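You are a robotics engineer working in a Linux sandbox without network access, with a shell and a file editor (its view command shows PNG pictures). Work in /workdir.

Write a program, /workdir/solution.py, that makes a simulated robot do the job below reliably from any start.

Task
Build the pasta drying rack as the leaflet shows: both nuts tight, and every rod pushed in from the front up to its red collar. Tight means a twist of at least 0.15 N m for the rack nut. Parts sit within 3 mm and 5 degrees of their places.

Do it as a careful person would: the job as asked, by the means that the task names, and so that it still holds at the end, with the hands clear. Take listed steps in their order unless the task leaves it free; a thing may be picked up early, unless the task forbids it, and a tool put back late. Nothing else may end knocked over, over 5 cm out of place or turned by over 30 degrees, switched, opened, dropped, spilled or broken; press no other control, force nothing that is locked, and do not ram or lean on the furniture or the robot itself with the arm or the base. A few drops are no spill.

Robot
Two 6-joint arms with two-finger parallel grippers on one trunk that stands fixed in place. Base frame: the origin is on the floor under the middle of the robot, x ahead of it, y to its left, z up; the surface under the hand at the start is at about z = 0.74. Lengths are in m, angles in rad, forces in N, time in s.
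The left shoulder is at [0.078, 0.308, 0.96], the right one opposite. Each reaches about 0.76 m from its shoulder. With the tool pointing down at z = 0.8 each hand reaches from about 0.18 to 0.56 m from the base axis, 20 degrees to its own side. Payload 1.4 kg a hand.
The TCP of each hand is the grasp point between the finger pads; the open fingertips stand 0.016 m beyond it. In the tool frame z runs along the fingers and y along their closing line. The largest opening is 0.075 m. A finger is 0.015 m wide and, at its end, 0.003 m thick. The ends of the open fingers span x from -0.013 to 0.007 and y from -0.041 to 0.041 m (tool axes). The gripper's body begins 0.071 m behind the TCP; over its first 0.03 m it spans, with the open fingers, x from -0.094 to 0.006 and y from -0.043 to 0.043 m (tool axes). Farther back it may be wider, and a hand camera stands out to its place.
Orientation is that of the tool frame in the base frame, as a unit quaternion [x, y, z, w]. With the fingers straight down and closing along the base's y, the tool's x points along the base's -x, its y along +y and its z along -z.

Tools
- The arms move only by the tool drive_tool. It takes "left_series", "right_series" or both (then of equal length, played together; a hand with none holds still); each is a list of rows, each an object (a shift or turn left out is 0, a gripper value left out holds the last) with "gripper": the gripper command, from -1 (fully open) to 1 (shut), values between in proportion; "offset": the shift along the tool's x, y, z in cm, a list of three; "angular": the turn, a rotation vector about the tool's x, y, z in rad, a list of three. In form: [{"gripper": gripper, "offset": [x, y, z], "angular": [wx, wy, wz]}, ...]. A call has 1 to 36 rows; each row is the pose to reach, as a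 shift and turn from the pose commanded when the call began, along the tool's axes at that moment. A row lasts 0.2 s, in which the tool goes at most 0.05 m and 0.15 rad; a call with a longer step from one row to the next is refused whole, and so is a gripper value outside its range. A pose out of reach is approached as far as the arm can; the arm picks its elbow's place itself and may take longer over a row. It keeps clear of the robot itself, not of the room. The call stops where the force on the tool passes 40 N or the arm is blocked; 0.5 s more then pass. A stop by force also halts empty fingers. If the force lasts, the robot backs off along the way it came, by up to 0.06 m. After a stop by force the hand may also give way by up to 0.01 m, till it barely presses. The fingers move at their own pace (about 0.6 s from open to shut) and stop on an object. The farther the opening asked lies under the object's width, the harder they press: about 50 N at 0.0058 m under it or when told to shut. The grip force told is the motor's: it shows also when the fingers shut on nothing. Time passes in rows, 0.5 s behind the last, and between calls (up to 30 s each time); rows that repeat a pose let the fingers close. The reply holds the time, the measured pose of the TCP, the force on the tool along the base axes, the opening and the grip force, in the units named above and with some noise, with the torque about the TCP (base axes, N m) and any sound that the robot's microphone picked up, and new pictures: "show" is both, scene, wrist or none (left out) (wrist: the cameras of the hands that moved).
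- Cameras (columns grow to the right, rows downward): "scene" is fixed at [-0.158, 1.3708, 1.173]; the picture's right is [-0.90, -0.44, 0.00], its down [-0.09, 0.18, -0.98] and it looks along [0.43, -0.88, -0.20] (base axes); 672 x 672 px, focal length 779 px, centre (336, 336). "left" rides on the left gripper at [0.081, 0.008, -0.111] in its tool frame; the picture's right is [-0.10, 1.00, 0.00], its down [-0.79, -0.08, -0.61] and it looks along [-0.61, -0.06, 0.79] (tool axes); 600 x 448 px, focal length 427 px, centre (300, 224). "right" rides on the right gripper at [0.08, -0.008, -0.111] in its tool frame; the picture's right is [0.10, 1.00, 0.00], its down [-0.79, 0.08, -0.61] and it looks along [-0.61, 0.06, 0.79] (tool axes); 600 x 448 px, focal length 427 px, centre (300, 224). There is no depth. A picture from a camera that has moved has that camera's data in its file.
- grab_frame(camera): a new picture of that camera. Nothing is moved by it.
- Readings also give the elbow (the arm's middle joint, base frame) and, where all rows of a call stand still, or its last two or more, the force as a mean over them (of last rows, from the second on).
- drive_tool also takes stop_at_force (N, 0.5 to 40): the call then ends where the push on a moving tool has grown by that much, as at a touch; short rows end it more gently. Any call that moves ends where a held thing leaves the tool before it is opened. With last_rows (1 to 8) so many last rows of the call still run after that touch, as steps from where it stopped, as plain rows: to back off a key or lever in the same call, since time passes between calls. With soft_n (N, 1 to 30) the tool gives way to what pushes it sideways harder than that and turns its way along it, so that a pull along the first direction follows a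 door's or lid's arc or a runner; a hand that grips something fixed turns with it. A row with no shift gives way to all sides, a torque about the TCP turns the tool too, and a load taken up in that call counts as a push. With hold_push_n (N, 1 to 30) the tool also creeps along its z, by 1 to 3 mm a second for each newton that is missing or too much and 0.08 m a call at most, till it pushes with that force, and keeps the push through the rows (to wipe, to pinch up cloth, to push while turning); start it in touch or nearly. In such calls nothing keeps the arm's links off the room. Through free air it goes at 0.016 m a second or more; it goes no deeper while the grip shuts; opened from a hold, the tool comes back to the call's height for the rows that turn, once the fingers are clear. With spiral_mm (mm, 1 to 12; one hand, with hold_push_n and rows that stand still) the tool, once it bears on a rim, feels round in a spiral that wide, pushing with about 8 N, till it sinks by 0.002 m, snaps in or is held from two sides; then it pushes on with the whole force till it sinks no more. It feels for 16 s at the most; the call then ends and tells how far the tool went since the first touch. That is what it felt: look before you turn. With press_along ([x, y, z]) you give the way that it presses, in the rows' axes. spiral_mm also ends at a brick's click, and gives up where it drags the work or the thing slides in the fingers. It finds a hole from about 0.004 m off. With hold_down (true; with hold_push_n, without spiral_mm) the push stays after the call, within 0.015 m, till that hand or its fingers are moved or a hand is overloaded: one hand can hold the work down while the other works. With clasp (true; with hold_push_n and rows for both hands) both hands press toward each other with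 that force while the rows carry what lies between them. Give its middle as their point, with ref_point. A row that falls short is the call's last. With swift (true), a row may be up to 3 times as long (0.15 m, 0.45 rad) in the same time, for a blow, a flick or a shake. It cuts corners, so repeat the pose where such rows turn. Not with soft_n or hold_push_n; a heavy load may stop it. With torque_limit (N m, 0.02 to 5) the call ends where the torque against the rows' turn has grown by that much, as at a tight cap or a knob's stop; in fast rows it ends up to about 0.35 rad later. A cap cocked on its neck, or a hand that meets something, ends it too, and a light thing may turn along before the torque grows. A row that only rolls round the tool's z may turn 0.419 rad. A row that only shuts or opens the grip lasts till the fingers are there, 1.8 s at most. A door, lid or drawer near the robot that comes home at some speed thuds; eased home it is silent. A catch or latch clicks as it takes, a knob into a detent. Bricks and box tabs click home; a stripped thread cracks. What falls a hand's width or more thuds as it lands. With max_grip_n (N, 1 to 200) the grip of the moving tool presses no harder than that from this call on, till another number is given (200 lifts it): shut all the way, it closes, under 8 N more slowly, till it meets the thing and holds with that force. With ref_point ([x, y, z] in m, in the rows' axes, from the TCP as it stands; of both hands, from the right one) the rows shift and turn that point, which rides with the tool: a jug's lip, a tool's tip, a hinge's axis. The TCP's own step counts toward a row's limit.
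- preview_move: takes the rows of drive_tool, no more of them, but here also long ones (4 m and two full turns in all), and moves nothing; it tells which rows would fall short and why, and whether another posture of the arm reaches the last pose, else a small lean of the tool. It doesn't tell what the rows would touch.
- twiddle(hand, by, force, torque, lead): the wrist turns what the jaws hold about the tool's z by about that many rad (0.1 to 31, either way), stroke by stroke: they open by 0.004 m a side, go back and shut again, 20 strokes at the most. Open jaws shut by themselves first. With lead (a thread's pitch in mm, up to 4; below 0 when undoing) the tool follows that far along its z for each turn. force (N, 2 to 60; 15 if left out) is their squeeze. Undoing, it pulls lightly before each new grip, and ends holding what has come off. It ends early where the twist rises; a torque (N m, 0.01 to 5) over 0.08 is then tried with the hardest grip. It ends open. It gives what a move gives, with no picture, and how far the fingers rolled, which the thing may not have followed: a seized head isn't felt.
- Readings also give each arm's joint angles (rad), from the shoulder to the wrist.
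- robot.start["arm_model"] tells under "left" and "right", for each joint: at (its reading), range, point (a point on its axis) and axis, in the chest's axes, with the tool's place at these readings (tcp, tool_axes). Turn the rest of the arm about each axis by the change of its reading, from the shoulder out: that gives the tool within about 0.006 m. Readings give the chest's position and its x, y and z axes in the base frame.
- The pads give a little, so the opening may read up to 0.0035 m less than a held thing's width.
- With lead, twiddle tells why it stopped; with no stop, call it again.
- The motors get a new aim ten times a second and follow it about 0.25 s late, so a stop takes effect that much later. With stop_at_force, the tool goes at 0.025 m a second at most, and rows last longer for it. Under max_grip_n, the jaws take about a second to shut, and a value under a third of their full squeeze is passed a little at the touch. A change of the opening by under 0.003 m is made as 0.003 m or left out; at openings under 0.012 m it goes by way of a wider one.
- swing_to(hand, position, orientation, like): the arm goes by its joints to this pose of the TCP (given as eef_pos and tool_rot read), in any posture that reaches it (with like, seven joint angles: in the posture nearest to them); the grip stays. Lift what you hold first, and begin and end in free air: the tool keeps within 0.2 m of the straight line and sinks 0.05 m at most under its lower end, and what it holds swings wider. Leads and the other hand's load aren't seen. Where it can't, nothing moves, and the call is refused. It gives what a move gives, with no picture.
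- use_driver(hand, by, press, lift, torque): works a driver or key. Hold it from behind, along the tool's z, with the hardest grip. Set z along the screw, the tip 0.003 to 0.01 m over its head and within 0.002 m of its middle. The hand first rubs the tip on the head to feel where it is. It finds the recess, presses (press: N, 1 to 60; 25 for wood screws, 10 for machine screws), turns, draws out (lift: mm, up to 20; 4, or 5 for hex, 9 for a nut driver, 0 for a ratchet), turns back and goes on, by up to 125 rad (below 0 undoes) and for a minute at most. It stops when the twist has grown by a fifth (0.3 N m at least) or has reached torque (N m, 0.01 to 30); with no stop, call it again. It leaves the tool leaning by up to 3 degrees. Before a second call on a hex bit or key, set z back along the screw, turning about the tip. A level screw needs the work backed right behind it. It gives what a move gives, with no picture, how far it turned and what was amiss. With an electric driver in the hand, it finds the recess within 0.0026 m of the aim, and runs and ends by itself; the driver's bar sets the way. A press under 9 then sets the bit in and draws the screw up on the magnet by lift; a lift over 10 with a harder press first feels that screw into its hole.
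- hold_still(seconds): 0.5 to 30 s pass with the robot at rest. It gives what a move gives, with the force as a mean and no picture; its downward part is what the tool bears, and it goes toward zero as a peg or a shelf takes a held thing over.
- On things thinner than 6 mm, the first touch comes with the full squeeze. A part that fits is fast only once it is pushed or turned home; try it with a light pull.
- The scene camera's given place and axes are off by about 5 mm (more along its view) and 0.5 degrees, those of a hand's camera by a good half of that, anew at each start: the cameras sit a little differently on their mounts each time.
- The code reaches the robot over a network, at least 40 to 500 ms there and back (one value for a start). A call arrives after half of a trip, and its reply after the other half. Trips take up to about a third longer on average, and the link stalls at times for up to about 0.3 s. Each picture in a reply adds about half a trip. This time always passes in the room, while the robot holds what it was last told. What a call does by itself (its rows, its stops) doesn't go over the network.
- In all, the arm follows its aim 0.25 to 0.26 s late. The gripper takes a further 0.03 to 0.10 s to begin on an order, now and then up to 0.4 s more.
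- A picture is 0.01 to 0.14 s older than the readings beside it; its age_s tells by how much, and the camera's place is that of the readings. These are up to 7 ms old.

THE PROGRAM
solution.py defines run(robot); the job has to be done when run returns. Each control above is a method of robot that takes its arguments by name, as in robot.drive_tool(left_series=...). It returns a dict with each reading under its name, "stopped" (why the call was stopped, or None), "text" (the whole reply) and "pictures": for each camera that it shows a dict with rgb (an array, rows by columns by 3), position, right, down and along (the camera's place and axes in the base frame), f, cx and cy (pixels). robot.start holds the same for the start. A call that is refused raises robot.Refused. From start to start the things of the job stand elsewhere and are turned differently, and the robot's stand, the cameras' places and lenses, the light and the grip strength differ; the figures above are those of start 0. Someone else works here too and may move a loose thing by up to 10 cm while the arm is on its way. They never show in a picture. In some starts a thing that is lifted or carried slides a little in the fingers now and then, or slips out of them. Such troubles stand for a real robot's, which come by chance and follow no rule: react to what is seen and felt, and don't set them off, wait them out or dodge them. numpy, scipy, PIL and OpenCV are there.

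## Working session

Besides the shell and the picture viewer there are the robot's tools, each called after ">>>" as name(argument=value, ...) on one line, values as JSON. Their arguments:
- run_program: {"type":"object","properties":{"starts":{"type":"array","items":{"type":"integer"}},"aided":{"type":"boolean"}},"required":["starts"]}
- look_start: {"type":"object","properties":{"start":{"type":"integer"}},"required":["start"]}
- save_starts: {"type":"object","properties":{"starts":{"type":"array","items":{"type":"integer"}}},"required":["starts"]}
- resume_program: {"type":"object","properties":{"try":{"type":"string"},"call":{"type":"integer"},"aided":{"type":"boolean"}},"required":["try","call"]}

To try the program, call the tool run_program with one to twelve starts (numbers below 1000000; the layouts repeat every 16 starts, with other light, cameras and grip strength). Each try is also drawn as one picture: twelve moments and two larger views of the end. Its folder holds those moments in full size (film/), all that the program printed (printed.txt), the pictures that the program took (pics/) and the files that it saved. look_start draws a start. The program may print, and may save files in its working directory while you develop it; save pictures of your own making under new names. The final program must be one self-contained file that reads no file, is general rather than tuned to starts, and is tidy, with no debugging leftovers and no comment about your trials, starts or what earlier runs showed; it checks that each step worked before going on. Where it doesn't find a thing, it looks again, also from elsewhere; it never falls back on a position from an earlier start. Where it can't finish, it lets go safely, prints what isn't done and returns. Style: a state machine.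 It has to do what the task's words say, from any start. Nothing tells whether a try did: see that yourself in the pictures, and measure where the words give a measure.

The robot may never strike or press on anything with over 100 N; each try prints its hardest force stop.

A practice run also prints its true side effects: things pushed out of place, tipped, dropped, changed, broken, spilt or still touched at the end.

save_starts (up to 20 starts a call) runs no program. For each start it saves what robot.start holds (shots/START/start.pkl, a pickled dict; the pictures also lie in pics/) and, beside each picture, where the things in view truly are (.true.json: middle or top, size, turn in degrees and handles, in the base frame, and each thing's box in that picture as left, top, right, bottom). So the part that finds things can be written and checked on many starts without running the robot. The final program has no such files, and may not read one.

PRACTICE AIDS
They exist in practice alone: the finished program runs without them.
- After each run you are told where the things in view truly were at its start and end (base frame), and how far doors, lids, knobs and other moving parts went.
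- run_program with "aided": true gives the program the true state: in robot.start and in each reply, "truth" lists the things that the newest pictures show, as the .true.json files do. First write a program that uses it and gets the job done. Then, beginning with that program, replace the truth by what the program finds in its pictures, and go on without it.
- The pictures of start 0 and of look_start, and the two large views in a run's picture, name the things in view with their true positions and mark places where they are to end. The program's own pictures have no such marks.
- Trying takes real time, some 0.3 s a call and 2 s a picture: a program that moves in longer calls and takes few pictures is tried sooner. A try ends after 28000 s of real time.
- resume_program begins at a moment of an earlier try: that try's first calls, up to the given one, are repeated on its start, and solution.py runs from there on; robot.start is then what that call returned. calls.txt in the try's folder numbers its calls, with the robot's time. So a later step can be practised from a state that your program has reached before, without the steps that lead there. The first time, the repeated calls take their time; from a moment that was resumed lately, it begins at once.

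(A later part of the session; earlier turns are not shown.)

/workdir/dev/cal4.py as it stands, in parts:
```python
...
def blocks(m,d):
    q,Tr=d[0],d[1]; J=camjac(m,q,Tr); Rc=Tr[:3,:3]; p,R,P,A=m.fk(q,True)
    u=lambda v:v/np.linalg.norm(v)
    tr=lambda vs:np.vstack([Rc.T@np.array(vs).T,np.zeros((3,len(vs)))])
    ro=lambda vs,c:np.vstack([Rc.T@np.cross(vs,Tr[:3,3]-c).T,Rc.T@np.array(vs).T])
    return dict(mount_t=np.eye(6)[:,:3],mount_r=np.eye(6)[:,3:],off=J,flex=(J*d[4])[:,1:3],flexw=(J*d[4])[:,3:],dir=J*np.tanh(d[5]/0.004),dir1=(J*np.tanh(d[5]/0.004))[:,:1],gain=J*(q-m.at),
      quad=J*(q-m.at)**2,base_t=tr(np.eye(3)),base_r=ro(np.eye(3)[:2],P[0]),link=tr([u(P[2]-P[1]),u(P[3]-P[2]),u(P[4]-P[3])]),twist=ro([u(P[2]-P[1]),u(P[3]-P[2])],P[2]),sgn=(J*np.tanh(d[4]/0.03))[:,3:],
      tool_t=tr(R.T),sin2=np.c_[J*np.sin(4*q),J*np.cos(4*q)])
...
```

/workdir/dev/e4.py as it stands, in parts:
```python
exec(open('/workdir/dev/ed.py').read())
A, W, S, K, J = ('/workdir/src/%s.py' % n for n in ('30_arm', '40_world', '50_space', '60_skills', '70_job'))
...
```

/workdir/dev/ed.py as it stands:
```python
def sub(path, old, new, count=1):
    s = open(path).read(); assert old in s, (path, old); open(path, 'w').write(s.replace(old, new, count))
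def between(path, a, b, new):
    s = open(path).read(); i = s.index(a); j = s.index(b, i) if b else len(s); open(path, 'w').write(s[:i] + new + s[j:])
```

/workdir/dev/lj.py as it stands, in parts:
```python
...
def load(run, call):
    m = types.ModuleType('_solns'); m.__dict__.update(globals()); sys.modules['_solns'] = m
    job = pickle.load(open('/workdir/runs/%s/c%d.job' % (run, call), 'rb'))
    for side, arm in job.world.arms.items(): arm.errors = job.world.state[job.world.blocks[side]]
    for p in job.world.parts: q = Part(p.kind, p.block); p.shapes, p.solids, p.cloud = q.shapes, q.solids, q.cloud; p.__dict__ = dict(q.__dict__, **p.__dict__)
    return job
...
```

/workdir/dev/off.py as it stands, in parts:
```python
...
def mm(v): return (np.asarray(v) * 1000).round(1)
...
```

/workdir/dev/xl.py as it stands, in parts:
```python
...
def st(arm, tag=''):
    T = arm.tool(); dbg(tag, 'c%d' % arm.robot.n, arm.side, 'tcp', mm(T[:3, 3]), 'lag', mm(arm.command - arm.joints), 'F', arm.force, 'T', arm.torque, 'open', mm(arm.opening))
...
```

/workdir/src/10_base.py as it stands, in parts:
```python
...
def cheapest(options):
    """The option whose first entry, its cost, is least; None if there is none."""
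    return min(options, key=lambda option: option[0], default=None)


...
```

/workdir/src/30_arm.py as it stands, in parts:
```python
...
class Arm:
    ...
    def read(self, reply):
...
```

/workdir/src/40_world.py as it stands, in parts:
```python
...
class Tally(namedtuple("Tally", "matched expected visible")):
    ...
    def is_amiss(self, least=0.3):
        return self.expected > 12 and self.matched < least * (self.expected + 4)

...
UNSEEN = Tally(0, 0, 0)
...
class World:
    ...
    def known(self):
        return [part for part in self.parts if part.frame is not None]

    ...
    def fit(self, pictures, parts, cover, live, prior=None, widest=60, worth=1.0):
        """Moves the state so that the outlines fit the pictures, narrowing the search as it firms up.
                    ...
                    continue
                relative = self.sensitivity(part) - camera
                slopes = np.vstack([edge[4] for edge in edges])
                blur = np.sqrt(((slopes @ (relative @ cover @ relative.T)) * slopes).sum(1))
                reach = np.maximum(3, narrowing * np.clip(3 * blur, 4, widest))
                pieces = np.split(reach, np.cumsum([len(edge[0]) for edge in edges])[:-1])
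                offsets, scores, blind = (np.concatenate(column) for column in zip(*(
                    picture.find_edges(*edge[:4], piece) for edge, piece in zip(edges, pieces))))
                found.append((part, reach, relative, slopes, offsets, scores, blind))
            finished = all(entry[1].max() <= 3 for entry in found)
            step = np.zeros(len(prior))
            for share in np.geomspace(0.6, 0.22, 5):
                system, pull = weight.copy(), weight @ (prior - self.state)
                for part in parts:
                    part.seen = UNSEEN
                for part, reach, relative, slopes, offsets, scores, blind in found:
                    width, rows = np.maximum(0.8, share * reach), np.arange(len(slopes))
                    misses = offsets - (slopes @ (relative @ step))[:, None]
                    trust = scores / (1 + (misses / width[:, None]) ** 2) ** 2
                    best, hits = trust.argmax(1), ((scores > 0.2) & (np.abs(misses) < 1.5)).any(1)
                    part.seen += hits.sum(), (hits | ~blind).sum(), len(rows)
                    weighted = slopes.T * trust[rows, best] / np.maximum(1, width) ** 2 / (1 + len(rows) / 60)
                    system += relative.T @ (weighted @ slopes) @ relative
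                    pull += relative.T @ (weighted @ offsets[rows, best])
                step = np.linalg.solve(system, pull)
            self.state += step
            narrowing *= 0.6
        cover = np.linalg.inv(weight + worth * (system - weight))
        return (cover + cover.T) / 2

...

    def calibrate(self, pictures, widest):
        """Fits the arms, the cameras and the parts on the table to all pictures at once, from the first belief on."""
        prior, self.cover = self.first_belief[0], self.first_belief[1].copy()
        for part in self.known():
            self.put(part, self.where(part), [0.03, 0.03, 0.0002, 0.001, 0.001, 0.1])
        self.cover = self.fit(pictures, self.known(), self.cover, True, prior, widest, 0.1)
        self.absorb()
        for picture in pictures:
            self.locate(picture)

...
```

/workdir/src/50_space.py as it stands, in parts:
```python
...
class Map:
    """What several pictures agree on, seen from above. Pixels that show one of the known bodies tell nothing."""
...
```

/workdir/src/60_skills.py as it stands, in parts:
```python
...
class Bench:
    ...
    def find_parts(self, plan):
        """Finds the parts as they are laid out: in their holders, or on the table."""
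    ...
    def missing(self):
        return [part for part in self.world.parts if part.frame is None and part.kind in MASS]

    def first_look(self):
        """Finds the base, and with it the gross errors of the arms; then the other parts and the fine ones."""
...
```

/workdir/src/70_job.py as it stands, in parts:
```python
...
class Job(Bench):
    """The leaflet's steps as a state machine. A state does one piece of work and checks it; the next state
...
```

```bash
cd /workdir; sed -n 331,600p src/70_job.py; cat dev/build.sh
```

```text
    # ---- nuts

    def nut_seat(self, post):
        return pose(apply(self.world.where(post), (POST_LENGTH + BEAM_SIZE[2]) * EZ))

    def stroke(self, arm, grip, least, post):
        """Cost and headings of the widest easy clockwise stroke of a hand about a post's stud, or None."""
        seat, space = self.nut_seat(post), self.room(arm, grip.opening, ignore=self.nuts)
        yaws = heading(seat[:3, 3] - arm.points[0]) + np.arange(60, -61, -15) * DEG
        tools = [seat @ pose(rotation=turn(yaw * EZ)) @ grip.frame for yaw in yaws]
        found = [self.reach(space, [tool, shifted(tool, 0.035 * EZ)], least - 0.003) for tool in tools]
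        return cheapest((max(one[0] for one in found[first:last + 1]) + 6 / (last - first), yaws[first:last + 1])
                        for first, last in itertools.combinations(range(len(yaws)), 2)
                        if last - first > 1 and all(found[first:last + 1]))

    def fit_nut(self):
        world = self.world
        post = max((post for post in self.posts if not any(nut.parent is post for nut in self.nuts)),
                   key=lambda post: world.where(post)[1, 3])
        nut = self.choose(self.nuts, lambda place: -place[1] + self.whim())
        if nut.is_held() and self.troubles > 1:
            self.lay_down(nut.parent, [(grip.cost, arm, grip) for arm in self.arms for grip in grips_of("nut")])
        arm, (_, yaws) = self.fetch(nut, lambda *choice: self.stroke(*choice, post))

        def goal(height, yaw=yaws[0]):
            return self.nut_seat(post) @ pose(height * EZ, turn(yaw * EZ)) @ inverse(nut.frame)

        def offsets():
            return (world.where(nut) - self.nut_seat(post))[None, :3, 3]

        postures = [arm.solve(goal(0.03))] + [arm.solve(goal(0, yaw)) for yaw in yaws[::2]]
        tip = self.nut_seat(post)[:3, 3] + STUD_FREE * EZ
        self.present(arm, post, postures, [tip + 0.006 * EZ], 10, [-arm.sign * EY - 0.3 * EX, -EX])
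        left = self.lower(arm, goal, offsets, STUD_FREE + 0.004, tip, 0.001, 2.5, THREAD + 0.0025)
        with contextlib.suppress(Setback):
            self.glide(arm, *(goal(left, yaw) for yaw in yaws[1:]), pace=0.7, push=-2 * EZ)
        self.feel_hold(arm)
        off = self.release(arm, shifted(self.nut_seat(post), THREAD * EZ), [0.001, 0.001, 0.002, 0.01, 0.01, 0], post,
                           shifted(arm.tool(), 0.028 * EZ))
        if norm(off[:2]) > 0.003 or off[2] > 0.004:
            world.put(nut, world.where(nut), SLIDE)
            raise Setback("the nut does not sit on the stud")

    def tighten(self):
        """Turns a nut stroke by stroke in a light grip, which slips when it is down, and then wrings it."""
        nut = next(nut for nut in self.nuts if nut.parent in self.posts and not nut.placed)
        post, gap = nut.parent, np.clip(nut.frame[2, 3] - POST_LENGTH - BEAM_SIZE[2], 0, THREAD)
        option = cheapest((grip.cost + way[0] + self.whim(), arm, grip, way[1]) for arm in self.arms
                          for grip in grips_of("nut") for way in [self.stroke(arm, grip, 0.003, post)] if way)
        if option is None:
            raise Setback("neither arm can turn the nut")
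        _, arm, grip, yaws = option
        dbg('tighten', arm.side, dg(np.arccos(-grip.frame[2, 2])), dg(yaws), 'gap', mm(gap))

        def goal(yaw, height=0.0005):
            return self.nut_seat(post) @ pose((max(0, gap) + height) * EZ, turn(yaw * EZ)) @ grip.frame

        def yaw_now():
            middle = yaws.mean()
            return middle + difference(arm.tool(), goal(middle))[5]

        def regrip(yaw, force):
            arm.set_fingers(2 * NUT_RADIUS + 0.008)
            self.glide(arm, *map(goal, np.linspace(yaw_now(), yaw, 9)), pace=1.3)
            if norm(difference(goal(yaw), arm.tool())[:3]) > 0.002:
                arm.settle(goal(yaw), close=0.0015, square=0.03, tries=2)
            if abs(arm.set_fingers(0, force) - 2 * NUT_RADIUS) > 0.004:
                raise Setback("the %s hand lost the nut" % arm.side)

        postures = [arm.solve(goal(yaws[-1], 0.028))] + [arm.solve(goal(yaw)) for yaw in yaws[::2]]
        self.make_room(arm, postures)
        self.go(arm, postures[0], grip.opening)
        self.confirm(arm, nut)
        arm.grip, arm.retreat = grip, arm.tool()
        self.glide(arm, goal(yaws[-1]), pace=0.4)
        for count in itertools.count(1):
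            regrip(yaws[0], 14)
            self.glide(arm, *map(goal, yaws[1:]), pace=1.1, push=-1.5 * EZ)
            gap -= PITCH * (yaws[0] - yaw_now()) / (2 * np.pi)
            dbg('stroke', count, 'gap', mm(gap), mm(difference(arm.tool(), goal(yaws[-1]))[:3]), mm(arm.opening), arm.torque[2])
            if arm.torque[2] > 0.15 or gap < -0.5 * PITCH:
                regrip(yaws[len(yaws) // 2 - 1], 200)
                if self.wring(arm, goal, yaw_now):
                    break
                gap -= PITCH / 12
            if gap < -4 * PITCH:
                raise Setback("the nut does not get tight")
            if count % 5 == 0:
                self.world.put(nut, shifted(self.nut_seat(post), max(0, gap) * EZ), SLIDE * [1, 1, 3, 1, 1, 0], post)
                self.track(arm.side, {self.base: NUDGED})
        self.world.put(nut, self.nut_seat(post), SLIDE * [1, 1, 7, 1, 1, 0], post)
        self.let_go(arm, shifted(arm.tool(), 0.028 * EZ))
        self.track(arm.side, {self.beam: SLIDE / 2, self.base: NUDGED})
        nut.placed = True

    @staticmethod
    def wring(arm, goal, yaw_now):
        """Twists the nut in the hand with well over the torque that is asked for. Returns whether it withstood."""
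        first, twist, torques = yaw_now(), 0.4, [0, 0]
        while twist < 1.25 and torques[-1] < 0.42 and first - yaw_now() < 30 * DEG:
            before = yaw_now()
            arm.lean(arm.solve(goal(before), arm.joints), 0 * EZ, rows=4, twist=-twist)
            torques.append(arm.torque[2])
            dbg('   wring', twist, dg(before - yaw_now()), arm.torque[2])
            twist += 0.1 * (before - yaw_now() < 1.5 * DEG)
        arm.lean(arm.solve(goal(yaw_now()), arm.joints), 0 * EZ)
        return twist > 1.25 or torques[-1] >= 0.42 or min(torques[-2:]) > 0.33

    # ---- rods

    def rod_seat(self, hole):
        return self.world.where(self.beam) @ pose(hole * EX, turn(-np.pi / 2 * EZ))

    def hole_of(self, part):
        """The hole that a part sticks in, if it is such a rod."""
        for hole in HOLES if part.kind == "rod" and self.beam.placed else ():
            x, y, z = apply(inverse(self.world.where(part)) @ self.rod_seat(hole), -BEAM_SIZE[1] / 2 * EX)
            if np.hypot(y, z) < 0.007 and abs(x) < ROD_HALF - 0.003:
                return hole
        return None

    def rod_way(self, arm, grip, least, rod, hole):
        seat = self.rod_seat(hole)
        away = -(ROD_STROKE + 0.012) * seat[:3, 0]
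        return grip.frame[0, 3] < COLLAR_BACK and self.seating(arm, grip, least, rod, seat, away, self.ROLLS)

    def fit_rod(self):
        """The holes are filled from the ends inward, each with the rod that lies farthest to its side."""
        world = self.world
        holes = [hole for hole in HOLES if not any(rod.placed and abs(rod.frame[0, 3] - hole) < 0.01 for rod in self.rods)]
        side = next((arm.sign for arm in self.arms if self.held(arm)), -1 if holes[0] < 0.01 else 1)
        rod = self.choose(self.rods, lambda place: -side * place[1] + 0.1 * self.whim())
        hole = min(holes, key=lambda hole: -side * hole + 0.03 * self.whim())
        arm, (_, postures, roll) = self.fetch(rod, lambda *choice: self.rod_way(*choice, rod, hole))
        dbg('rod', hole, arm.side, 'roll', dg(rotvec(roll[:3, :3])[0]))

        def goal(out):
            return self.rod_seat(hole) @ pose(-out * EX) @ roll @ inverse(rod.frame)

        mouth = apply(self.rod_seat(hole), -(BEAM_SIZE[1] / 2 + 0.004) * EX)
        self.present(arm, self.beam, postures, [mouth], 25, [-arm.sign * EY - 0.5 * EX])
        self.thread_rod(arm, hole, goal)
        self.push_rod(arm, hole, goal)

    def rod_out(self, arm, hole):
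        """How far the held rod would be from home if the frame stood upright."""
        return -(inverse(self.rod_seat(hole)) @ self.world.where(self.held(arm)))[0, 3]

    def sway(self, arm, hole):
        """How far the held rod has pushed the beam back, and how far it is from home in it. The frame leans at
        the least push, so this shows a rod that catches long before the arm feels it."""
        world, rod, upright = self.world, self.held(arm), self.rod_seat(hole)
        for camera in (arm.partner.side, "scene"):
            beam, frame = world.probe(camera, {self.beam: ([0, 0, 0, 0.03, 0, 0], self.socket(0)), rod: (SLIP, None)})
            tally = sum((part.seen for part in world.known() if part.placed), UNSEEN)
            if tally.matched > 40 and not tally.is_amiss():
                sway = (beam - world.where(self.beam))[:3, 3] @ upright[:3, 0]
                return sway, sway - (inverse(upright) @ frame)[0, 3]
        raise Setback("the frame is not to be made out")

    def thread_rod(self, arm, hole, goal):
        """Creeps into the hole with the rod's tip. A touch there bends the wrist aside, so the tip is aimed a
        little to the other side of the middle, and elsewhere if it catches."""
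        rod, axis = self.held(arm), self.rod_seat(hole)[:3, 0]

        def tip(depth):
            return apply(self.rod_seat(hole), (depth - BEAM_SIZE[1] / 2) * EX)

        def miss(aside):
            return norm(cross(apply(self.world.where(rod), ROD_HALF * EX) - tip(0) - aside, axis))

        across = unit(cross(axis, arm.jacobian(arm.joints, tip(0))[:3] @ arm.give(arm.joints, axis, tip(0))))
        for against, beside in ((1, 0), (2, 0), (1, 1.3), (1, -1.3), (0, 0)):
            aside = 0.001 * (against * cross(across, axis) + beside * across)
            self.line_up(arm, lambda: shifted(goal(ROD_STROKE + 0.004), aside), tip(-0.004) + aside, lambda: miss(aside), 0.001)
            for depth in (-0.001, 0.002, 0.005, 0.008, 0.011):
                off = aside * ramp(depth, 0.008, 0.002)
                arm.settle(shifted(goal(ROD_STROKE - depth), off), tip(depth) + off, close=0.0009, square=0.02, tries=2)
                dbg('   creep', mm(depth), mm(apply(inverse(self.rod_seat(hole)) @ self.world.where(rod), ROD_HALF * EX) + [0.015, 0, 0]), arm.force)
            sway, out = self.sway(arm, hole)
            dbg('threaded', mm(aside), 'depth', mm(ROD_STROKE - self.rod_out(arm, hole)), mm(ROD_STROKE - out), 'sway', mm(sway))
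            if out < ROD_STROKE - 0.006:
                return
        raise Setback("the rod does not go into its hole")

    def push_rod(self, arm, hole, goal):
        """Slides the held rod in till its collar is at the beam and leans the frame a little."""
        sway, out = 0.0, self.rod_out(arm, hole)
        for stage in (0.105, 0.08, 0.055, 0.03, 0.015, 0.005, -0.0015, -0.0035, -0.0055, -0.0075):
            if stage < self.rod_out(arm, hole):
                self.glide(arm, goal(stage), pace=0.3)
                if stage < 0:
                    arm.settle(goal(stage), close=0.001, square=0.03, tries=2)
                sway, out = self.sway(arm, hole)
                dbg('stage', mm(stage), 'sway', mm(sway), 'out', mm(out), mm((inverse(self.rod_seat(hole)) @ self.world.where(self.held(arm)))[:3, 3]))
                if sway > 0.007 and stage > 0.02:
                    raise Setback("the rod catches in its hole")
                if stage < 0.02 and (sway > 0.0045 or (sway > 0.0006 and out < 0.001)):
                    break
        if sway > 0.003:
            arm.settle(goal(self.rod_out(arm, hole) + sway - 0.002), close=0.001, square=0.03, tries=3)
        self.feel_hold(arm)
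        self.leave_rod(arm, hole, max(0, out))

    def leave_rod(self, arm, hole, out):
        """Lets go of a rod that should stand out so far, and sees whether it is home."""
        rod, spread = self.held(arm), [0.003 + min(abs(out), 0.006) / 2, 0.0004, 0.0004, 0, 0.012, 0.012]
        rod.placed = out - self.release(arm, self.rod_seat(hole) @ pose(-out * EX), spread, self.beam)[0] < 0.0015

    def press_rod(self):
        """Takes a rod that stands out of its hole behind the collar and pushes it home."""
        world, options = self.world, []
        rod = next(rod for rod in self.rods if rod.parent is self.beam and not rod.placed)
        hole = HOLES[np.abs(HOLES - rod.frame[0, 3]).argmin()]
        seat = self.rod_seat(hole)
        frame = seat @ pose((inverse(seat) @ world.where(rod))[0, 3] * EX)
        world.put(rod, frame, SLIDE, self.beam)
        for arm, grip, roll in itertools.product(self.arms, grips_of("rod"), self.ROLLS):
            first, last = frame @ roll @ grip.frame, seat @ roll @ grip.frame
            found = grip.frame[0, 3] < COLLAR_BACK and self.reach(
                self.room(arm, grip.opening, ignore=[rod]), [first @ BACK, first, last, last @ BACK], -0.001)
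            if found:
                options.append((grip.cost + found[0] + abs(roll[2, 1]) + self.whim(), arm, grip, roll, found[1]))
        if not options:
            raise Setback("neither arm reaches a rod that stands out")
        _, arm, grip, roll, postures = cheapest(options)
        self.make_room(arm, postures)
        self.watch(arm.partner, apply(seat, -BEAM_SIZE[1] / 2 * EX), postures, 25, facing=-arm.sign * EY - 0.5 * EX)
        self.grasp(arm, rod, grip, roll)
        self.push_rod(arm, hole, lambda out: self.rod_seat(hole) @ pose(-out * EX) @ roll @ inverse(rod.frame))
        if not rod.placed:
            raise Setback("a rod does not go in up to its collar")

    # ---- the last look

    def check(self):
        """Looks the rack over, and takes up again whatever is not home."""
        world, parts, pictures = self.world, self.rods + self.nuts, []

        def doubt():
            for part in parts:
                spread = [0.003, 0, 0, 0, 0.004, 0.004] if part.kind == "rod" else [0, 0, 0.001, 0, 0, 0]
                world.loosen(part, spread, world.where(part))

        for arm in self.arms:
            self.park(arm.partner)
            for place, elevation in ((0.04, 55), (0.13, 50), (HALF_SPAN, 10)):
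                doubt()
                target = apply(world.where(self.beam), (arm.sign * place, 0.02, 0.01))
                pictures += filter(None, [self.watch(arm, target, elevation=elevation)])
        doubt()
        world.cover = world.fit(pictures, parts, world.cover, False, worth=0.2)
        world.absorb()
        for part in parts:
            out = part.frame[1, 3] if part.kind == "rod" else part.frame[2, 3] - POST_LENGTH - BEAM_SIZE[2]
            dbg('check', part.kind, tuple(part.seen), mm(out))
            part.placed = out < (0.0018 if part.kind == "rod" else THREAD / 2)
            if part.seen.is_amiss():
                world.lose(part)
        self.checked = all(part.placed for part in parts)
        if not self.checked:
            raise Setback("a part is not home")


def run(robot):
    Job(robot).run()
#!/bin/bash
# build.sh final | dev [extra files]
cd /workdir
if [ "$1" = final ]; then cat src/*.py > solution.py; else shift; cat src/*.py dev/devwrap.py "$@" > solution.py; fi
python3 -m py_compile solution.py && wc -l solution.py
```

```bash
cd /workdir; grep -n "def find_parts" src/60_skills.py; sed -n 277,328p src/60_skills.py; cat dev/off.py | head -40; cat dev/hooks.py | head -80
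```

```text
276:    def find_parts(self, plan):
        """Finds the parts as they are laid out: in their holders, or on the table."""
        missing = {part.kind for part in self.world.parts if part.frame is None}
        if "post" in missing:
            layers = plan.evidence(["wood"], TABLE + np.array([0.04, 0.065, 0.09, 0.13, 0.17]))
            for a, b in itertools.combinations(plan.spots((layers.min(0) + layers.mean(0)) / 2, 0.012, 0.2)[:4], 2):
                if abs(norm(a - b) - 0.18) < 0.02:
                    yaw = heading(a - b)
                    for place in (a, b):
                        self.admit("post", [flat(*place, TABLE + REST_SIZE[2], yaw)], STANDING, plan.pictures)
                    self.admit("rest", [flat(*(a + b) / 2, TABLE + REST_SIZE[2] / 2, yaw)], LYING, plan.pictures)
        if "beam" in missing:
            score, place, yaw = plan.bar(plan.evidence(["wood"], [TABLE + 0.018])[0], *BEAM_SIZE[:2])
            if score > 0.6:
                self.admit("beam", [flat(*place, TABLE + BEAM_SIZE[2] / 2, yaw)], LYING, plan.pictures)
        if "nut" in missing:
            for place in plan.spots(plan.evidence(["green"], [TABLE + 0.014])[0], 0.012, 0.0):
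                self.admit("nut", [flat(*place, TABLE, 0)], LYING, plan.pictures)
        if "rod" in missing:
            wood, red = (plan.evidence([kind], [ROD_LEVEL])[0] for kind in ("wood", "red"))
            collar = (COLLAR_BACK + COLLAR_FRONT) / 2
            for place in plan.spots(red, 0.005, -0.5):
                near = place + np.array(list(itertools.product((-0.002, 0, 0.002), repeat=2)))
                score, place, yaw = plan.bar(np.maximum(wood, red), 2 * ROD_HALF, ROD_RADIUS, near, -collar)
                if score > 0.6:
                    self.admit("rod", [flat(*place, ROD_LEVEL, yaw) @ pose(-collar * EX)],
                               [0.003, 0.003, 0.0003, 0.002, 0.002, 2 * DEG], plan.pictures)

    def missing(self):
        return [part for part in self.world.parts if part.frame is None and part.kind in MASS]

    def first_look(self):
        """Finds the base, and with it the gross errors of the arms; then the other parts and the fine ones."""
        world = self.world
        for arm in self.arms:
            self.go(arm, self.homes[arm], MAX_OPENING)
        pictures = [world.grab("scene")]
        for arm in self.arms:
            for view in self.FIRST_VIEWS:
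                joints = self.posture(arm, view, np.array([-0.01, 0, 0.03]) * self.whim())
                path = joints is not None and Space(world, arm).route(joints)
                if path:
                    self.travel(arm, path, MAX_OPENING)
                    pictures.append(world.grab(arm.side))
            self.park(arm)
            world.fit_seat(arm, [picture for picture in pictures if picture.camera == arm.side])
        self.find_base(Map(pictures))
        world.calibrate(pictures, 60)
        for widest in (15, 8):
            self.find_parts(Map(pictures))
            world.calibrate(pictures, widest)
        return pictures

"""offline helpers: exec the sources, build a Job with true part poses for a saved start"""
import glob, json, pickle, sys
for f in sorted(glob.glob('/workdir/src/*.py')): exec(compile(open(f).read(), f, 'exec'))
np.set_printoptions(precision=4, suppress=True, linewidth=170)
def dbg(*a): pass
def mm(v): return (np.asarray(v) * 1000).round(1)
def dg(v): return np.degrees(v).round(1)
class Fake:
    def __init__(s, n): s.start = pickle.load(open('/workdir/shots/%d/start.pkl' % n, 'rb'))
def truth(n):
    out = []
    for c in ('scene', 'left', 'right'):
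        for t in json.load(open('/workdir/shots/%d/pics/000_%s.true.json' % (n, c)))['things']:
            if not any(u['name'] == t['name'] and u['centre'] == t['centre'] for u in out): out.append(t)
    return out
def true_job(n):
    job = Job(Fake(n)); w = job.world; z = np.zeros(6)
    for t in truth(n):
        c, yaw = t['centre'], t['yaw'] * DEG
        k = {'rack base': 'base', 'rack beam': 'beam', 'rack post': 'post', 'rack nut': 'nut', 'drying rod': 'rod', 'post rest': 'rest'}.get(t['name'])
        if not k: continue
        p = next(p for p in w.all(k) if p.frame is None)
        if k in ('base', 'beam', 'rest'): yaw = np.pi / 2 + wrap(yaw - np.pi / 2, np.pi)
        if k == 'rod': yaw = wrap(yaw + np.pi / 2, np.pi)
        w.put(p, flat(c[0], c[1], {'post': 0.766, 'nut': 0.74}.get(k, c[2]), yaw), z)
    return job

_update = World.update
_PICN = [0]
def draw_fit(world, picture, S=1):
    im = cv2.resize(np.clip(picture.image, 0, 255).astype(np.uint8), None, fx=S, fy=S, interpolation=cv2.INTER_CUBIC)
    cs, _ = cv2.findContours((picture.depth < 5).astype(np.uint8), cv2.RETR_LIST, cv2.CHAIN_APPROX_SIMPLE)
    cv2.drawContours(im, [c * S for c in cs], -1, (0, 120, 255), 1)
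    frames = {part: world.where(part) for part in world.known()}
    for part in world.known():
        for pixels, depths, normals, shape, _ in world.edge_points(picture, part, frames):
            off, sc, bl = picture.find_edges(pixels, depths, normals, shape, np.full(len(pixels), 3))
            for u, ok, b in zip(pixels, ((sc > 0.2) & (np.abs(off) < 1.5)).any(1), bl):
                cv2.circle(im, tuple(np.round(((u + 0.5) * S - 0.5) * 16).astype(int).tolist()), int(10 * S), (0, 255, 0) if ok else (0, 255, 255) if b else (255, 0, 255), -1, cv2.LINE_AA, 4)
    return im
def _upd(self, picture, **k):
    before = picture.frame.copy(); t0 = time.process_time()
    _update(self, picture, **k)
    d = difference(picture.frame, before)
    agg = {}
    for p in self.known():
        if p.seen.visible and (p.kind != 'rod' or p.is_held()): agg.setdefault(p.kind, []).append('%d/%d/%d' % tuple(p.seen))
    _PICN[0] += 1
    dbg('  pic %d c%d %s jump %s %s %.1fs' % (_PICN[0], self.robot.n, picture.camera, mm(d[:3]), dg(d[3:]), time.process_time() - t0), ' '.join(k + ':' + ','.join(v) for k, v in agg.items()))
    os.makedirs('fit', exist_ok=True); cv2.imwrite('fit/%03d.jpg' % _PICN[0], draw_fit(self, picture)[..., ::-1], [cv2.IMWRITE_JPEG_QUALITY, 92])
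World.update = _upd
def truth_report(job, kinds=None):
    names = {'base': 'rack base', 'beam': 'rack beam', 'post': 'rack post', 'nut': 'rack nut', 'rod': 'drying rod', 'rest': 'post rest'}
    tr = job.robot.last.get('truth', [])
    for p in job.world.known():
        if kinds and p.kind not in kinds: continue
        T = job.world.where(p); c = apply(T, {'post': (0, 0, 0.104), 'nut': (0, 0, 0.01)}.get(p.kind, (0, 0, 0)))
        cand = [t for t in tr if t['name'] == names[p.kind]]
        if cand:
            t = min(cand, key=lambda t: norm(c - t['centre']))
            dbg('   truth', p.kind, t['centre'], t['yaw'], t['tilt'], 'est-true', mm(c - t['centre']), 'yaw', dg(heading(T[:3, 0])))
        else: dbg('   est', p.kind, c)

_upd0 = World.update
def _upd2(self, picture, **k):
    _upd0(self, picture, **k)
    names = {'base': 'rack base', 'beam': 'rack beam', 'post': 'rack post', 'nut': 'rack nut', 'rod': 'drying rod', 'rest': 'post rest'}
    tr = self.robot.last.get('truth', [])
    base = self.all('base')[0]; tb = [t for t in tr if t['name'] == 'rack base']
    if tb and base.frame is not None: self._gauge = self.where(base)[:3, 3] - tb[0]['centre']
    for p in self.known():
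        if isinstance(p.parent, Arm):
            c = apply(self.where(p), {'post': (0, 0, 0.104), 'nut': (0, 0, 0.01)}.get(p.kind, (0, 0, 0))) - getattr(self, '_gauge', 0)
            cand = [t for t in tr if t['name'] == names[p.kind]]
            if cand:
                t = min(cand, key=lambda t: norm(c - t['centre']))
                dbg('      held', p.kind, 'est-true', mm(c - t['centre']), 'true', t['centre'], t['yaw'], t['tilt'], 'inhand', mm(p.frame[:3, 3]), dg(rotvec(p.frame[:3, :3] @ p.parent.grip.frame[:3, :3])))
World.update = _upd2
```

```bash
cd /workdir; ls runs/034_start100 | head -30; head -40 runs/034_start100/dbg.txt | cut -c1-200; cat dev/devwrap.py | head -70
```

```text
c0.job
c110.job
c124.job
c138.job
c152.job
c39.job
c81.job
c96.job
calls.txt
dbg.txt
film
film.png
fit
log.pkl
pics
printed.txt
solution.py
===== SURVEY call 0 t 0.0
seat left [ 1.1 -0.2 -1.8  1.7  0.  -2.4] Tally(matched=69, expected=69, visible=72)
seat right [-3.6  1.9 -1.2 -0.9 -3.4  1.2] Tally(matched=68, expected=68, visible=72)
base 0.8856665786045292 [0.445 0.01 ]
admit post [613.2 -76.3 766.6] [-0. -0.  1.] (581, 748, 748)
admit post [682.5  90.  766.7] [-0.  0.  1.] (500, 762, 770)
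admit rest [649.5   6.8 753.1] [-0.39 -0.92  0.  ] (726, 760, 765)
admit beam [323.8  32.4 752. ] [-0.1  1.   0. ] (701, 886, 888)
admit nut [ 392.5 -229.5  740. ] [-0. -0.  1.] (116, 153, 155)
admit nut [343.3 316.5 740. ] [-0. -0.  1.] (111, 154, 161)
admit rod [ 476.6 -407.6  759. ] [ 1.   -0.01  0.  ] (341, 398, 459)
admit rod [ 476.5 -442.1  758.8] [ 1.   -0.01  0.  ] (325, 368, 390)
admit rod [ 477.1 -374.6  759. ] [ 1.   -0.01  0.  ] (325, 377, 447)
admit rod [ 478.3 -308.7  758.9] [ 1.   -0.01  0.  ] (449, 544, 575)
admit rod [518.9 372.2 759.7] [ 1.   -0.06  0.  ] (489, 592, 639)
admit rod [ 477.6 -341.7  758.9] [ 1.   -0.01  0.  ] (377, 441, 484)
admit rod [516.7 339.2 759.6] [ 1.   -0.06  0.  ] (442, 590, 654)
admit rod [514.6 306.4 759.4] [ 1.   -0.06  0.  ] (385, 533, 567)
admit rod [521.4 406.7 759.2] [ 1.   -0.06  0.  ] (420, 538, 556)
===== SHIFT call 39 t 65.7
strain 0.0
===== POST call 39 t 65.7
pick post left cost 0.60 [  0.   0. 160.] 62.0
  pic 1 c42 left jump [ 0.4  1.4 -0.9] [0.07 0.08 0.04] 0.1s post:21/21/21
confirm post (21, 21, 21)
  pic 2 c44 left jump [-0.1 -0.1  0.1] [-0.03 -0.01  0.01] 0.1s post:36/36/37
confirm post (36, 36, 37)
grasp post left width 25.4 miss [ 0.2 -0.6  0.7]
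  pic 3 c51 left jump [ 0. -0.  0.] [0. 0. 0.] 0.3s post:22/23/23
      held post est-true [0.1 1.  2.8] true [0.681, 0.083, 0.898] -113.0 1 inhand [139.9   0.5  73.6] [-0.02 -0.07  0.15]
  pic 4 c53 left jump [-0.  0. -0.] [ 0. -0. -0.] 0.2s post:22/22/22
      held post est-true [-2.2  0.2  0.8] true [0.454, 0.206, 0.904] -86.0 1 inhand [139.8   0.6  73.7] [-0.01 -0.07  0.21]
  pic 5 c54 scene jump [ 0.1  0.8 -1. ] [-0.09  0.04  0.01] 0.5s base:35/45/49 beam:110/129/132 rest:6/55/77 post:0/4/16,5/49/87 nut:0/28/28,0/26/29
      held post est-true [-2.2  0.2  0.8] true [0.454, 0.206, 0.904] -86.0 1 inhand [139.7   0.6  74.2] [-0.01 -0.26  0.21]
  pic 6 c55 right jump [ 0.  -0.2 -0.4] [-0.03 -0.07  0.01] 0.1s nut:1/1/1
      held post est-true [-2.2  0.2  0.9] true [0.454, 0.206, 0.904] -86.0 1 inhand [139.7   0.6  74.2] [-0.01 -0.26  0.21]
  pic 7 c56 left jump [ 0. -0. -0.] [-0. -0. -0.] 0.1s post:22/22/22
      held post est-true [-2.3  0.2  0.7] true [0.454, 0.206, 0.904] -86.0 1 inhand [139.7   0.6  74.1] [ 0.04 -0.22  0.24]
recovered post [-20.3  -3.   -5.8] [-0.31  1.74 -0.12] (66, 109, 116) from (27, 71, 109)
recovered post [-20.   -3.    9.6] [-0.3   1.79 -0.09] (73, 96, 106) from (66, 109, 116)


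# ---------------------------------------------------------------- DEV ONLY
import pickle, os, sys, traceback, time
np.set_printoptions(precision=4, suppress=True, linewidth=170)
_LOG = []
def dbg(*a):
    with open('dbg.txt', 'a') as f: print(*a, file=f)
def mm(v): return (np.asarray(v) * 1000).round(1)
def dg(v): return np.degrees(v).round(2)
class Rec:
    def __init__(s, r):
        s._r = r; s.Refused = r.Refused; s.start = r.start; s.n = 0; s.clock = r.start['clock']; s.last = r.start; s.truth = {}
        _LOG.append(('start', None, s._pack(r.start)))
    def _pack(s, rep):
        for t in rep.get('truth', []): s.truth.setdefault(t['name'], [])
        out = dict(rep)
        out['pictures'] = {c: dict(p, rgb=cv2.imencode('.jpg', p['rgb'], [cv2.IMWRITE_JPEG_QUALITY, 97, cv2.IMWRITE_JPEG_SAMPLING_FACTOR, cv2.IMWRITE_JPEG_SAMPLING_FACTOR_444])[1]) for c, p in rep.get('pictures', {}).items()}
        return out
    def __getattr__(s, name):
        if name.startswith('_'): raise AttributeError(name)
        def f(**kw):
            rep = getattr(s._r, name)(**kw); s.n += 1; s.last = rep; s.clock = rep.get('clock', s.clock)
            _LOG.append((name, kw, s._pack(rep)))
            head = rep['text'].split('clock:')[0].strip()
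            if name != 'grab_frame' and (rep.get('stopped') or head or 'sound' in rep['text']):
                dbg('   [call %d %s t=%s] stopped=%s | %s | %s' % (s.n, name, rep.get('clock'), rep.get('stopped'), head, [l for l in rep['text'].split('\n') if 'sound' in l]))
            return rep
        return f
    def __getstate__(s): return {'n': s.n}
    def __setstate__(s, d): s.__dict__.update(d)
def dump_job(job, name):
    class P(pickle.Pickler):
        def reducer_override(self, o):
            if isinstance(o, type) and o.__name__ in globals() and globals()[o.__name__] is o: return getattr, (_NS(), o.__name__)
            if isinstance(o, _NS): return __import__, ('_solns',)
            return NotImplemented
    with open('%s.job' % name, 'wb') as f: P(f).dump(job)
class _NS: pass
def load_job(path, robot):
    import types
    m = types.ModuleType('_solns'); m.__dict__.update(globals()); sys.modules['_solns'] = m
    job = pickle.load(open(path, 'rb')); robot.n = job.robot.n
    job.robot = job.world.robot = robot
    for side, arm in job.world.arms.items(): arm.robot = robot; arm.errors = job.world.state[job.world.blocks[side]]
    for p in job.world.parts: q = Part(p.kind, p.block); p.shapes, p.solids, p.cloud = q.shapes, q.solids, q.cloud; p.__dict__ = dict(q.__dict__, **p.__dict__)
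    return job
_run = globals().get('run')
def run(robot):
    r = Rec(robot); t0 = time.time()
    try: (globals().get('dev_main') or (resume_main if robot.start['clock'] > 1 else _run))(r)
    except Exception: dbg(traceback.format_exc()); print(traceback.format_exc()[-120:])
    finally:
        pickle.dump(_LOG, open('log.pkl', 'wb')); dbg('real s', round(time.time() - t0), 'calls', r.n)
```

```bash
cd /workdir; cp -r src dev/src_ctx7; cat > /tmp/e1.py <<'EOF'
exec(open('/workdir/dev/ed.py').read())
W='/workdir/src/40_world.py'
sub(W, '''    def calibrate(self, pictures, widest):
''', '''    def aim(self, picture):
        """Fits the room's camera alone from several guesses, since a rod in a row is easily taken for the next."""
        block, state, results = self.blocks["scene"], self.state.copy(), []
        cover = np.eye(len(state)) * 1e-9
        cover[block, block] = self.first_belief[1][block, block]
        for guess in [state[block]] + [(0, 0, 0, *tilt, 0) for tilt in itertools.product((0, -0.014, 0.014), repeat=2)]:
            self.state[block] = guess
            self.fit([picture], self.known(), cover, True, self.first_belief[0] * (np.diag(cover) > 1e-8)
                     + state * (np.diag(cover) <= 1e-8), 12)
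            results.append((-sum(part.seen.matched for part in self.known()), self.state[block].copy()))
            dbg('aim', mm(guess), mm(self.state[block]), sum((part.seen for part in self.known()), UNSEEN))
            self.state[:] = state
        self.state[block] = cheapest(results)[1]

    def calibrate(self, pictures, widest):
''')
S='/workdir/src/60_skills.py'
sub(S, '''            self.find_parts(Map(pictures))
            world.calibrate(pictures, widest)
''', '''            self.find_parts(Map(pictures))
            world.aim(pictures[0])
            world.calibrate(pictures, widest)
''')
EOF
python3 /tmp/e1.py
cat > dev/rs.py <<'EOF'
"""replay the survey of a logged run offline"""
exec(open('/workdir/dev/off.py').read())
import time
class Replay:
    Refused = KeyError
    def __init__(s, run):
        s.log = pickle.load(open('/workdir/runs/%s/log.pkl' % run, 'rb'))[:120]; s.n = 0; s.start = s.dec(0); s.clock = 0
    def dec(s, i):
        r = dict(s.log[i][2]); r['pictures'] = {c: dict(p, rgb=cv2.imdecode(p['rgb'], 1)) for c, p in r['pictures'].items()}; return r
    def __getattr__(s, name):
        if name.startswith('_'): raise AttributeError(name)
        def f(**k):
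            s.n += 1
            assert s.log[s.n][0] == name, (s.n, name, s.log[s.n][0])
            return s.dec(s.n)
        return f
if __name__ == '__main__':
    verbose = '-v' in sys.argv
    def dbg(*a):
        if a[0] == 'aim': AIM.append(a)
        if verbose and a[0] == 'aim': print(*a)
    for run in [a for a in sys.argv[1:] if a[0] != '-']:
        AIM = []; t = time.time()
        job = Job(Replay(run))
        try: pics = job.first_look()
        except AssertionError as e: print(run, 'diverged', e); continue
        w = job.world; st = w.state.copy()
        w.fit(pics[:1], w.known(), np.eye(len(st)) * 1e-9, False); tot = sum((p.seen for p in w.known()), UNSEEN)
        m = [a[3].matched for a in AIM]
        print(run, 'missing', len(job.missing()), 'scene', tuple(tot), mm(st[w.blocks['scene']]), 'aims', m[:len(m)//2], '%.0fs' % (time.time() - t), flush=True)
EOF
python3 dev/rs.py -v 034_start100 & python3 dev/rs.py -v 034_start105 > /tmp/o2; wait; cat /tmp/o2
```

```text
aim [-1.   0.3  0.4  2.5 -7.8 -3.8] [ -1.6   1.   17.8   0.1  -9.2 -17.2] Tally(matched=366, expected=823, visible=852)
aim [0 0 0 0 0 0] [ -1.6   1.   17.8   0.1  -9.1 -17.2] Tally(matched=366, expected=823, visible=852)
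aim [  0.   0.   0.   0. -14.   0.] [  7.3  -7.4  30.9  -8.  -16.2  -8. ] Tally(matched=393, expected=807, visible=863)
aim [ 0.  0.  0.  0. 14.  0.] [ 7.  -5.2 15.1 -3.4 15.4 15.4] Tally(matched=119, expected=859, visible=888)
aim [  0.   0.   0. -14.   0.   0.] [  5.4  -1.  -11.4 -11.  -27.5  -5.1] Tally(matched=661, expected=806, visible=860)
aim [  0.   0.   0. -14. -14.   0.] [  5.4  -1.  -11.4 -11.  -27.5  -5.1] Tally(matched=663, expected=806, visible=858)
aim [  0.   0.   0. -14.  14.   0.] [  4.6  -4.7  15.7 -11.8   2.2  -6.8] Tally(matched=203, expected=789, visible=883)
aim [ 0.  0.  0. 14.  0.  0.] [  1.4  -2.7  10.   11.1  -0.8 -15.4] Tally(matched=220, expected=883, visible=909)
aim [  0.   0.   0.  14. -14.   0.] [ 6.  -6.6 29.9  5.5 -4.4 -7.4] Tally(matched=234, expected=877, visible=905)
aim [ 0.  0.  0. 14. 14.  0.] [  1.5  -2.7  10.1  11.1  -0.8 -15.5] Tally(matched=223, expected=884, visible=909)
aim [ -2.2  -1.3  -9.1 -10.2 -22.1  -2.5] [ -2.2  -1.3  -9.1 -10.2 -22.1  -2.5] Tally(matched=660, expected=802, visible=856)
aim [0 0 0 0 0 0] [ -3.7   0.5  20.5   0.6  -7.6 -14. ] Tally(matched=372, expected=828, visible=856)
aim [  0.   0.   0.   0. -14.   0.] [  3.3  -7.1  32.3  -6.8 -13.3  -5.2] Tally(matched=393, expected=806, visible=864)
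aim [ 0.  0.  0.  0. 14.  0.] [-1.4 -2.6 -3.5 -1.1 -6.1 -8.5] Tally(matched=335, expected=806, visible=863)
aim [  0.   0.   0. -14.   0.   0.] [ -2.2  -1.3  -9.1 -10.3 -22.1  -2.5] Tally(matched=657, expected=802, visible=856)
aim [  0.   0.   0. -14. -14.   0.] [ -2.2  -1.3  -9.1 -10.2 -22.1  -2.5] Tally(matched=660, expected=802, visible=856)
aim [  0.   0.   0. -14.  14.   0.] [  4.1  -4.6  15.8 -10.4   1.9  -4.1] Tally(matched=210, expected=774, visible=878)
aim [ 0.  0.  0. 14.  0.  0.] [  0.3  -2.7   7.6  12.5  -0.1 -12.2] Tally(matched=222, expected=883, visible=911)
aim [  0.   0.   0.  14. -14.   0.] [ 4.7 -7.6 28.5  6.1 -3.4 -4. ] Tally(matched=232, expected=877, visible=906)
aim [ 0.  0.  0. 14. 14.  0.] [  0.3  -2.8   7.8  12.4  -0.1 -12.2] Tally(matched=224, expected=884, visible=911)
034_start100 missing 0 scene (661, 802, 856) [ -2.7  -1.5  -8.5 -10.2 -21.5  -2.1] aims [366, 366, 393, 119, 661, 663, 203, 220, 234, 223] 41s
aim [ 0.5  0.5  0.  -1.   0.4 -1.2] [-2.1 -9.7 12.6 -7.2  4.2  6.8] Tally(matched=438, expected=832, visible=989)
aim [0 0 0 0 0 0] [-2.4 -9.9 12.8 -7.4  4.4  6.6] Tally(matched=444, expected=830, visible=987)
aim [  0.   0.   0.   0. -14.   0.] [-4.2  2.9 -4.1 -8.  -3.9 -3.8] Tally(matched=878, expected=934, visible=991)
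aim [ 0.  0.  0.  0. 14.  0.] [-3.2 -3.5 -4.4  1.3  6.8 -8.4] Tally(matched=343, expected=844, visible=985)
aim [  0.   0.   0. -14.   0.   0.] [-4.2  2.9 -4.1 -8.  -3.9 -3.8] Tally(matched=877, expected=934, visible=991)
aim [  0.   0.   0. -14. -14.   0.] [-4.2  2.9 -4.1 -8.  -3.9 -3.8] Tally(matched=877, expected=933, visible=991)
aim [  0.   0.   0. -14.  14.   0.] [  1.4   0.7   0.2 -11.7   0.9  -7.5] Tally(matched=323, expected=744, visible=965)
aim [ 0.  0.  0. 14.  0.  0.] [ -3.7 -11.2   1.4  11.3  -5.8   5.6] Tally(matched=214, expected=898, visible=1045)
aim [  0.   0.   0.  14. -14.   0.] [ -2.1  -2.9 -11.8   4.5  -5.   -7.4] Tally(matched=265, expected=834, visible=1022)
aim [ 0.  0.  0. 14. 14.  0.] [ 7.5 -9.7 13.8  6.8  8.9  3.5] Tally(matched=298, expected=923, visible=965)
aim [-1.2  0.3 -4.5 -9.6 -5.  -7. ] [-1.  -0.2 -4.8 -9.9 -5.1 -7.2] Tally(matched=997, expected=1051, visible=1113)
aim [0 0 0 0 0 0] [ -2.  -11.6  16.1  -8.5   5.3   3. ] Tally(matched=536, expected=944, visible=1108)
aim [  0.   0.   0.   0. -14.   0.] [-1.  -0.1 -4.8 -9.9 -5.1 -7.2] Tally(matched=995, expected=1051, visible=1113)
aim [ 0.  0.  0.  0. 14.  0.] [ -1.1 -11.5  16.7  -8.4   4.4   1.7] Tally(matched=521, expected=958, visible=1115)
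aim [  0.   0.   0. -14.   0.   0.] [-1.  -0.2 -4.8 -9.9 -5.1 -7.2] Tally(matched=996, expected=1051, visible=1113)
aim [  0.   0.   0. -14. -14.   0.] [-1.  -0.2 -4.8 -9.9 -5.1 -7.2] Tally(matched=997, expected=1051, visible=1113)
aim [  0.   0.   0. -14.  14.   0.] [  0.1  -1.7  -2.6 -11.9  -2.3  -9.4] Tally(matched=474, expected=919, visible=1097)
aim [ 0.  0.  0. 14.  0.  0.] [ -1.9  -2.8 -12.5   4.8  -4.6  -7.3] Tally(matched=307, expected=949, visible=1145)
aim [  0.   0.   0.  14. -14.   0.] [ -1.8  -2.8 -12.5   4.8  -4.6  -7.3] Tally(matched=305, expected=949, visible=1145)
aim [ 0.  0.  0. 14. 14.  0.] [ 7.7 -9.8 16.7  6.8  9.9  0.7] Tally(matched=304, expected=1042, visible=1086)
034_start105 missing 0 scene (999, 1051, 1113) [ -1.   -0.4  -4.8 -10.   -4.8  -6.9] aims [438, 444, 878, 343, 877, 877, 323, 214, 265, 298] 42s
```

```bash
cd /workdir; cat > /tmp/e1.py <<'EOF'
exec(open('/workdir/dev/ed.py').read())
W='/workdir/src/40_world.py'
between(W, '    def aim(self, picture):', '    def calibrate(self', '''    def aim(self, picture):
        """Fits the room's camera alone, from guess after guess, since a rod in a row is easily taken for the next."""
        block, prior, cover, results = self.blocks["scene"], self.state.copy(), 1e-9 * np.eye(len(self.state)), []
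        tilts = sorted(itertools.product(np.arange(-3, 4) * 0.011, repeat=2), key=lambda tilt: np.hypot(*tilt))
        guesses = [self.state[block].copy()] + [(0, 0, 0, *tilt, 0) for tilt in tilts]
        prior[block], cover[block, block] = 0, self.first_belief[1][block, block]
        for guess in guesses:
            self.state[block] = guess
            self.fit([picture], self.known(), cover, True, prior, 12)
            tally = sum((part.seen for part in self.known()), UNSEEN)
            results.append((-tally.matched, self.state[block].copy()))
            dbg('aim', mm(guess), mm(self.state[block]), tally)
            if not tally.is_amiss(0.75):
                break
        self.state[:], self.state[block] = prior, cheapest(results)[1]

''')
# per picture tallies
sub(W, "found.append((part, reach, relative, slopes, offsets, scores, blind))", "found.append((part, reach, picture, relative, slopes, offsets, scores, blind))")
sub(W, '''                for part in parts:
                    part.seen = UNSEEN
                for part, reach, relative, slopes, offsets, scores, blind in found:
''', '''                for part in parts:
                    part.seen, part.sightings = UNSEEN, dict.fromkeys(pictures, UNSEEN)
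                for part, reach, picture, relative, slopes, offsets, scores, blind in found:
''')
sub(W, '''                    part.seen += hits.sum(), (hits | ~blind).sum(), len(rows)
''', '''                    part.sightings[picture] += hits.sum(), (hits | ~blind).sum(), len(rows)
                    part.seen += part.sightings[picture]
''')
EOF
grep -n "def between" -A8 dev/ed.py; grep -n "def cheapest" -B6 -A6 src/10_base.py
```

```text
3:def between(path, a, b, new):
4-    s = open(path).read(); i = s.index(a); j = s.index(b, i) if b else len(s); open(path, 'w').write(s[:i] + new + s[j:])
114-
115-
116-def wrap(angle, period=2 * np.pi):
117-    return (angle + period / 2) % period - period / 2
118-
119-
120:def cheapest(options):
121-    """The option whose first entry, its cost, is least; None if there is none."""
122-    return min(options, key=lambda option: option[0], default=None)
123-
124-
125-def ranked(options):
126-    return sorted(options, key=lambda option: option[0])
```

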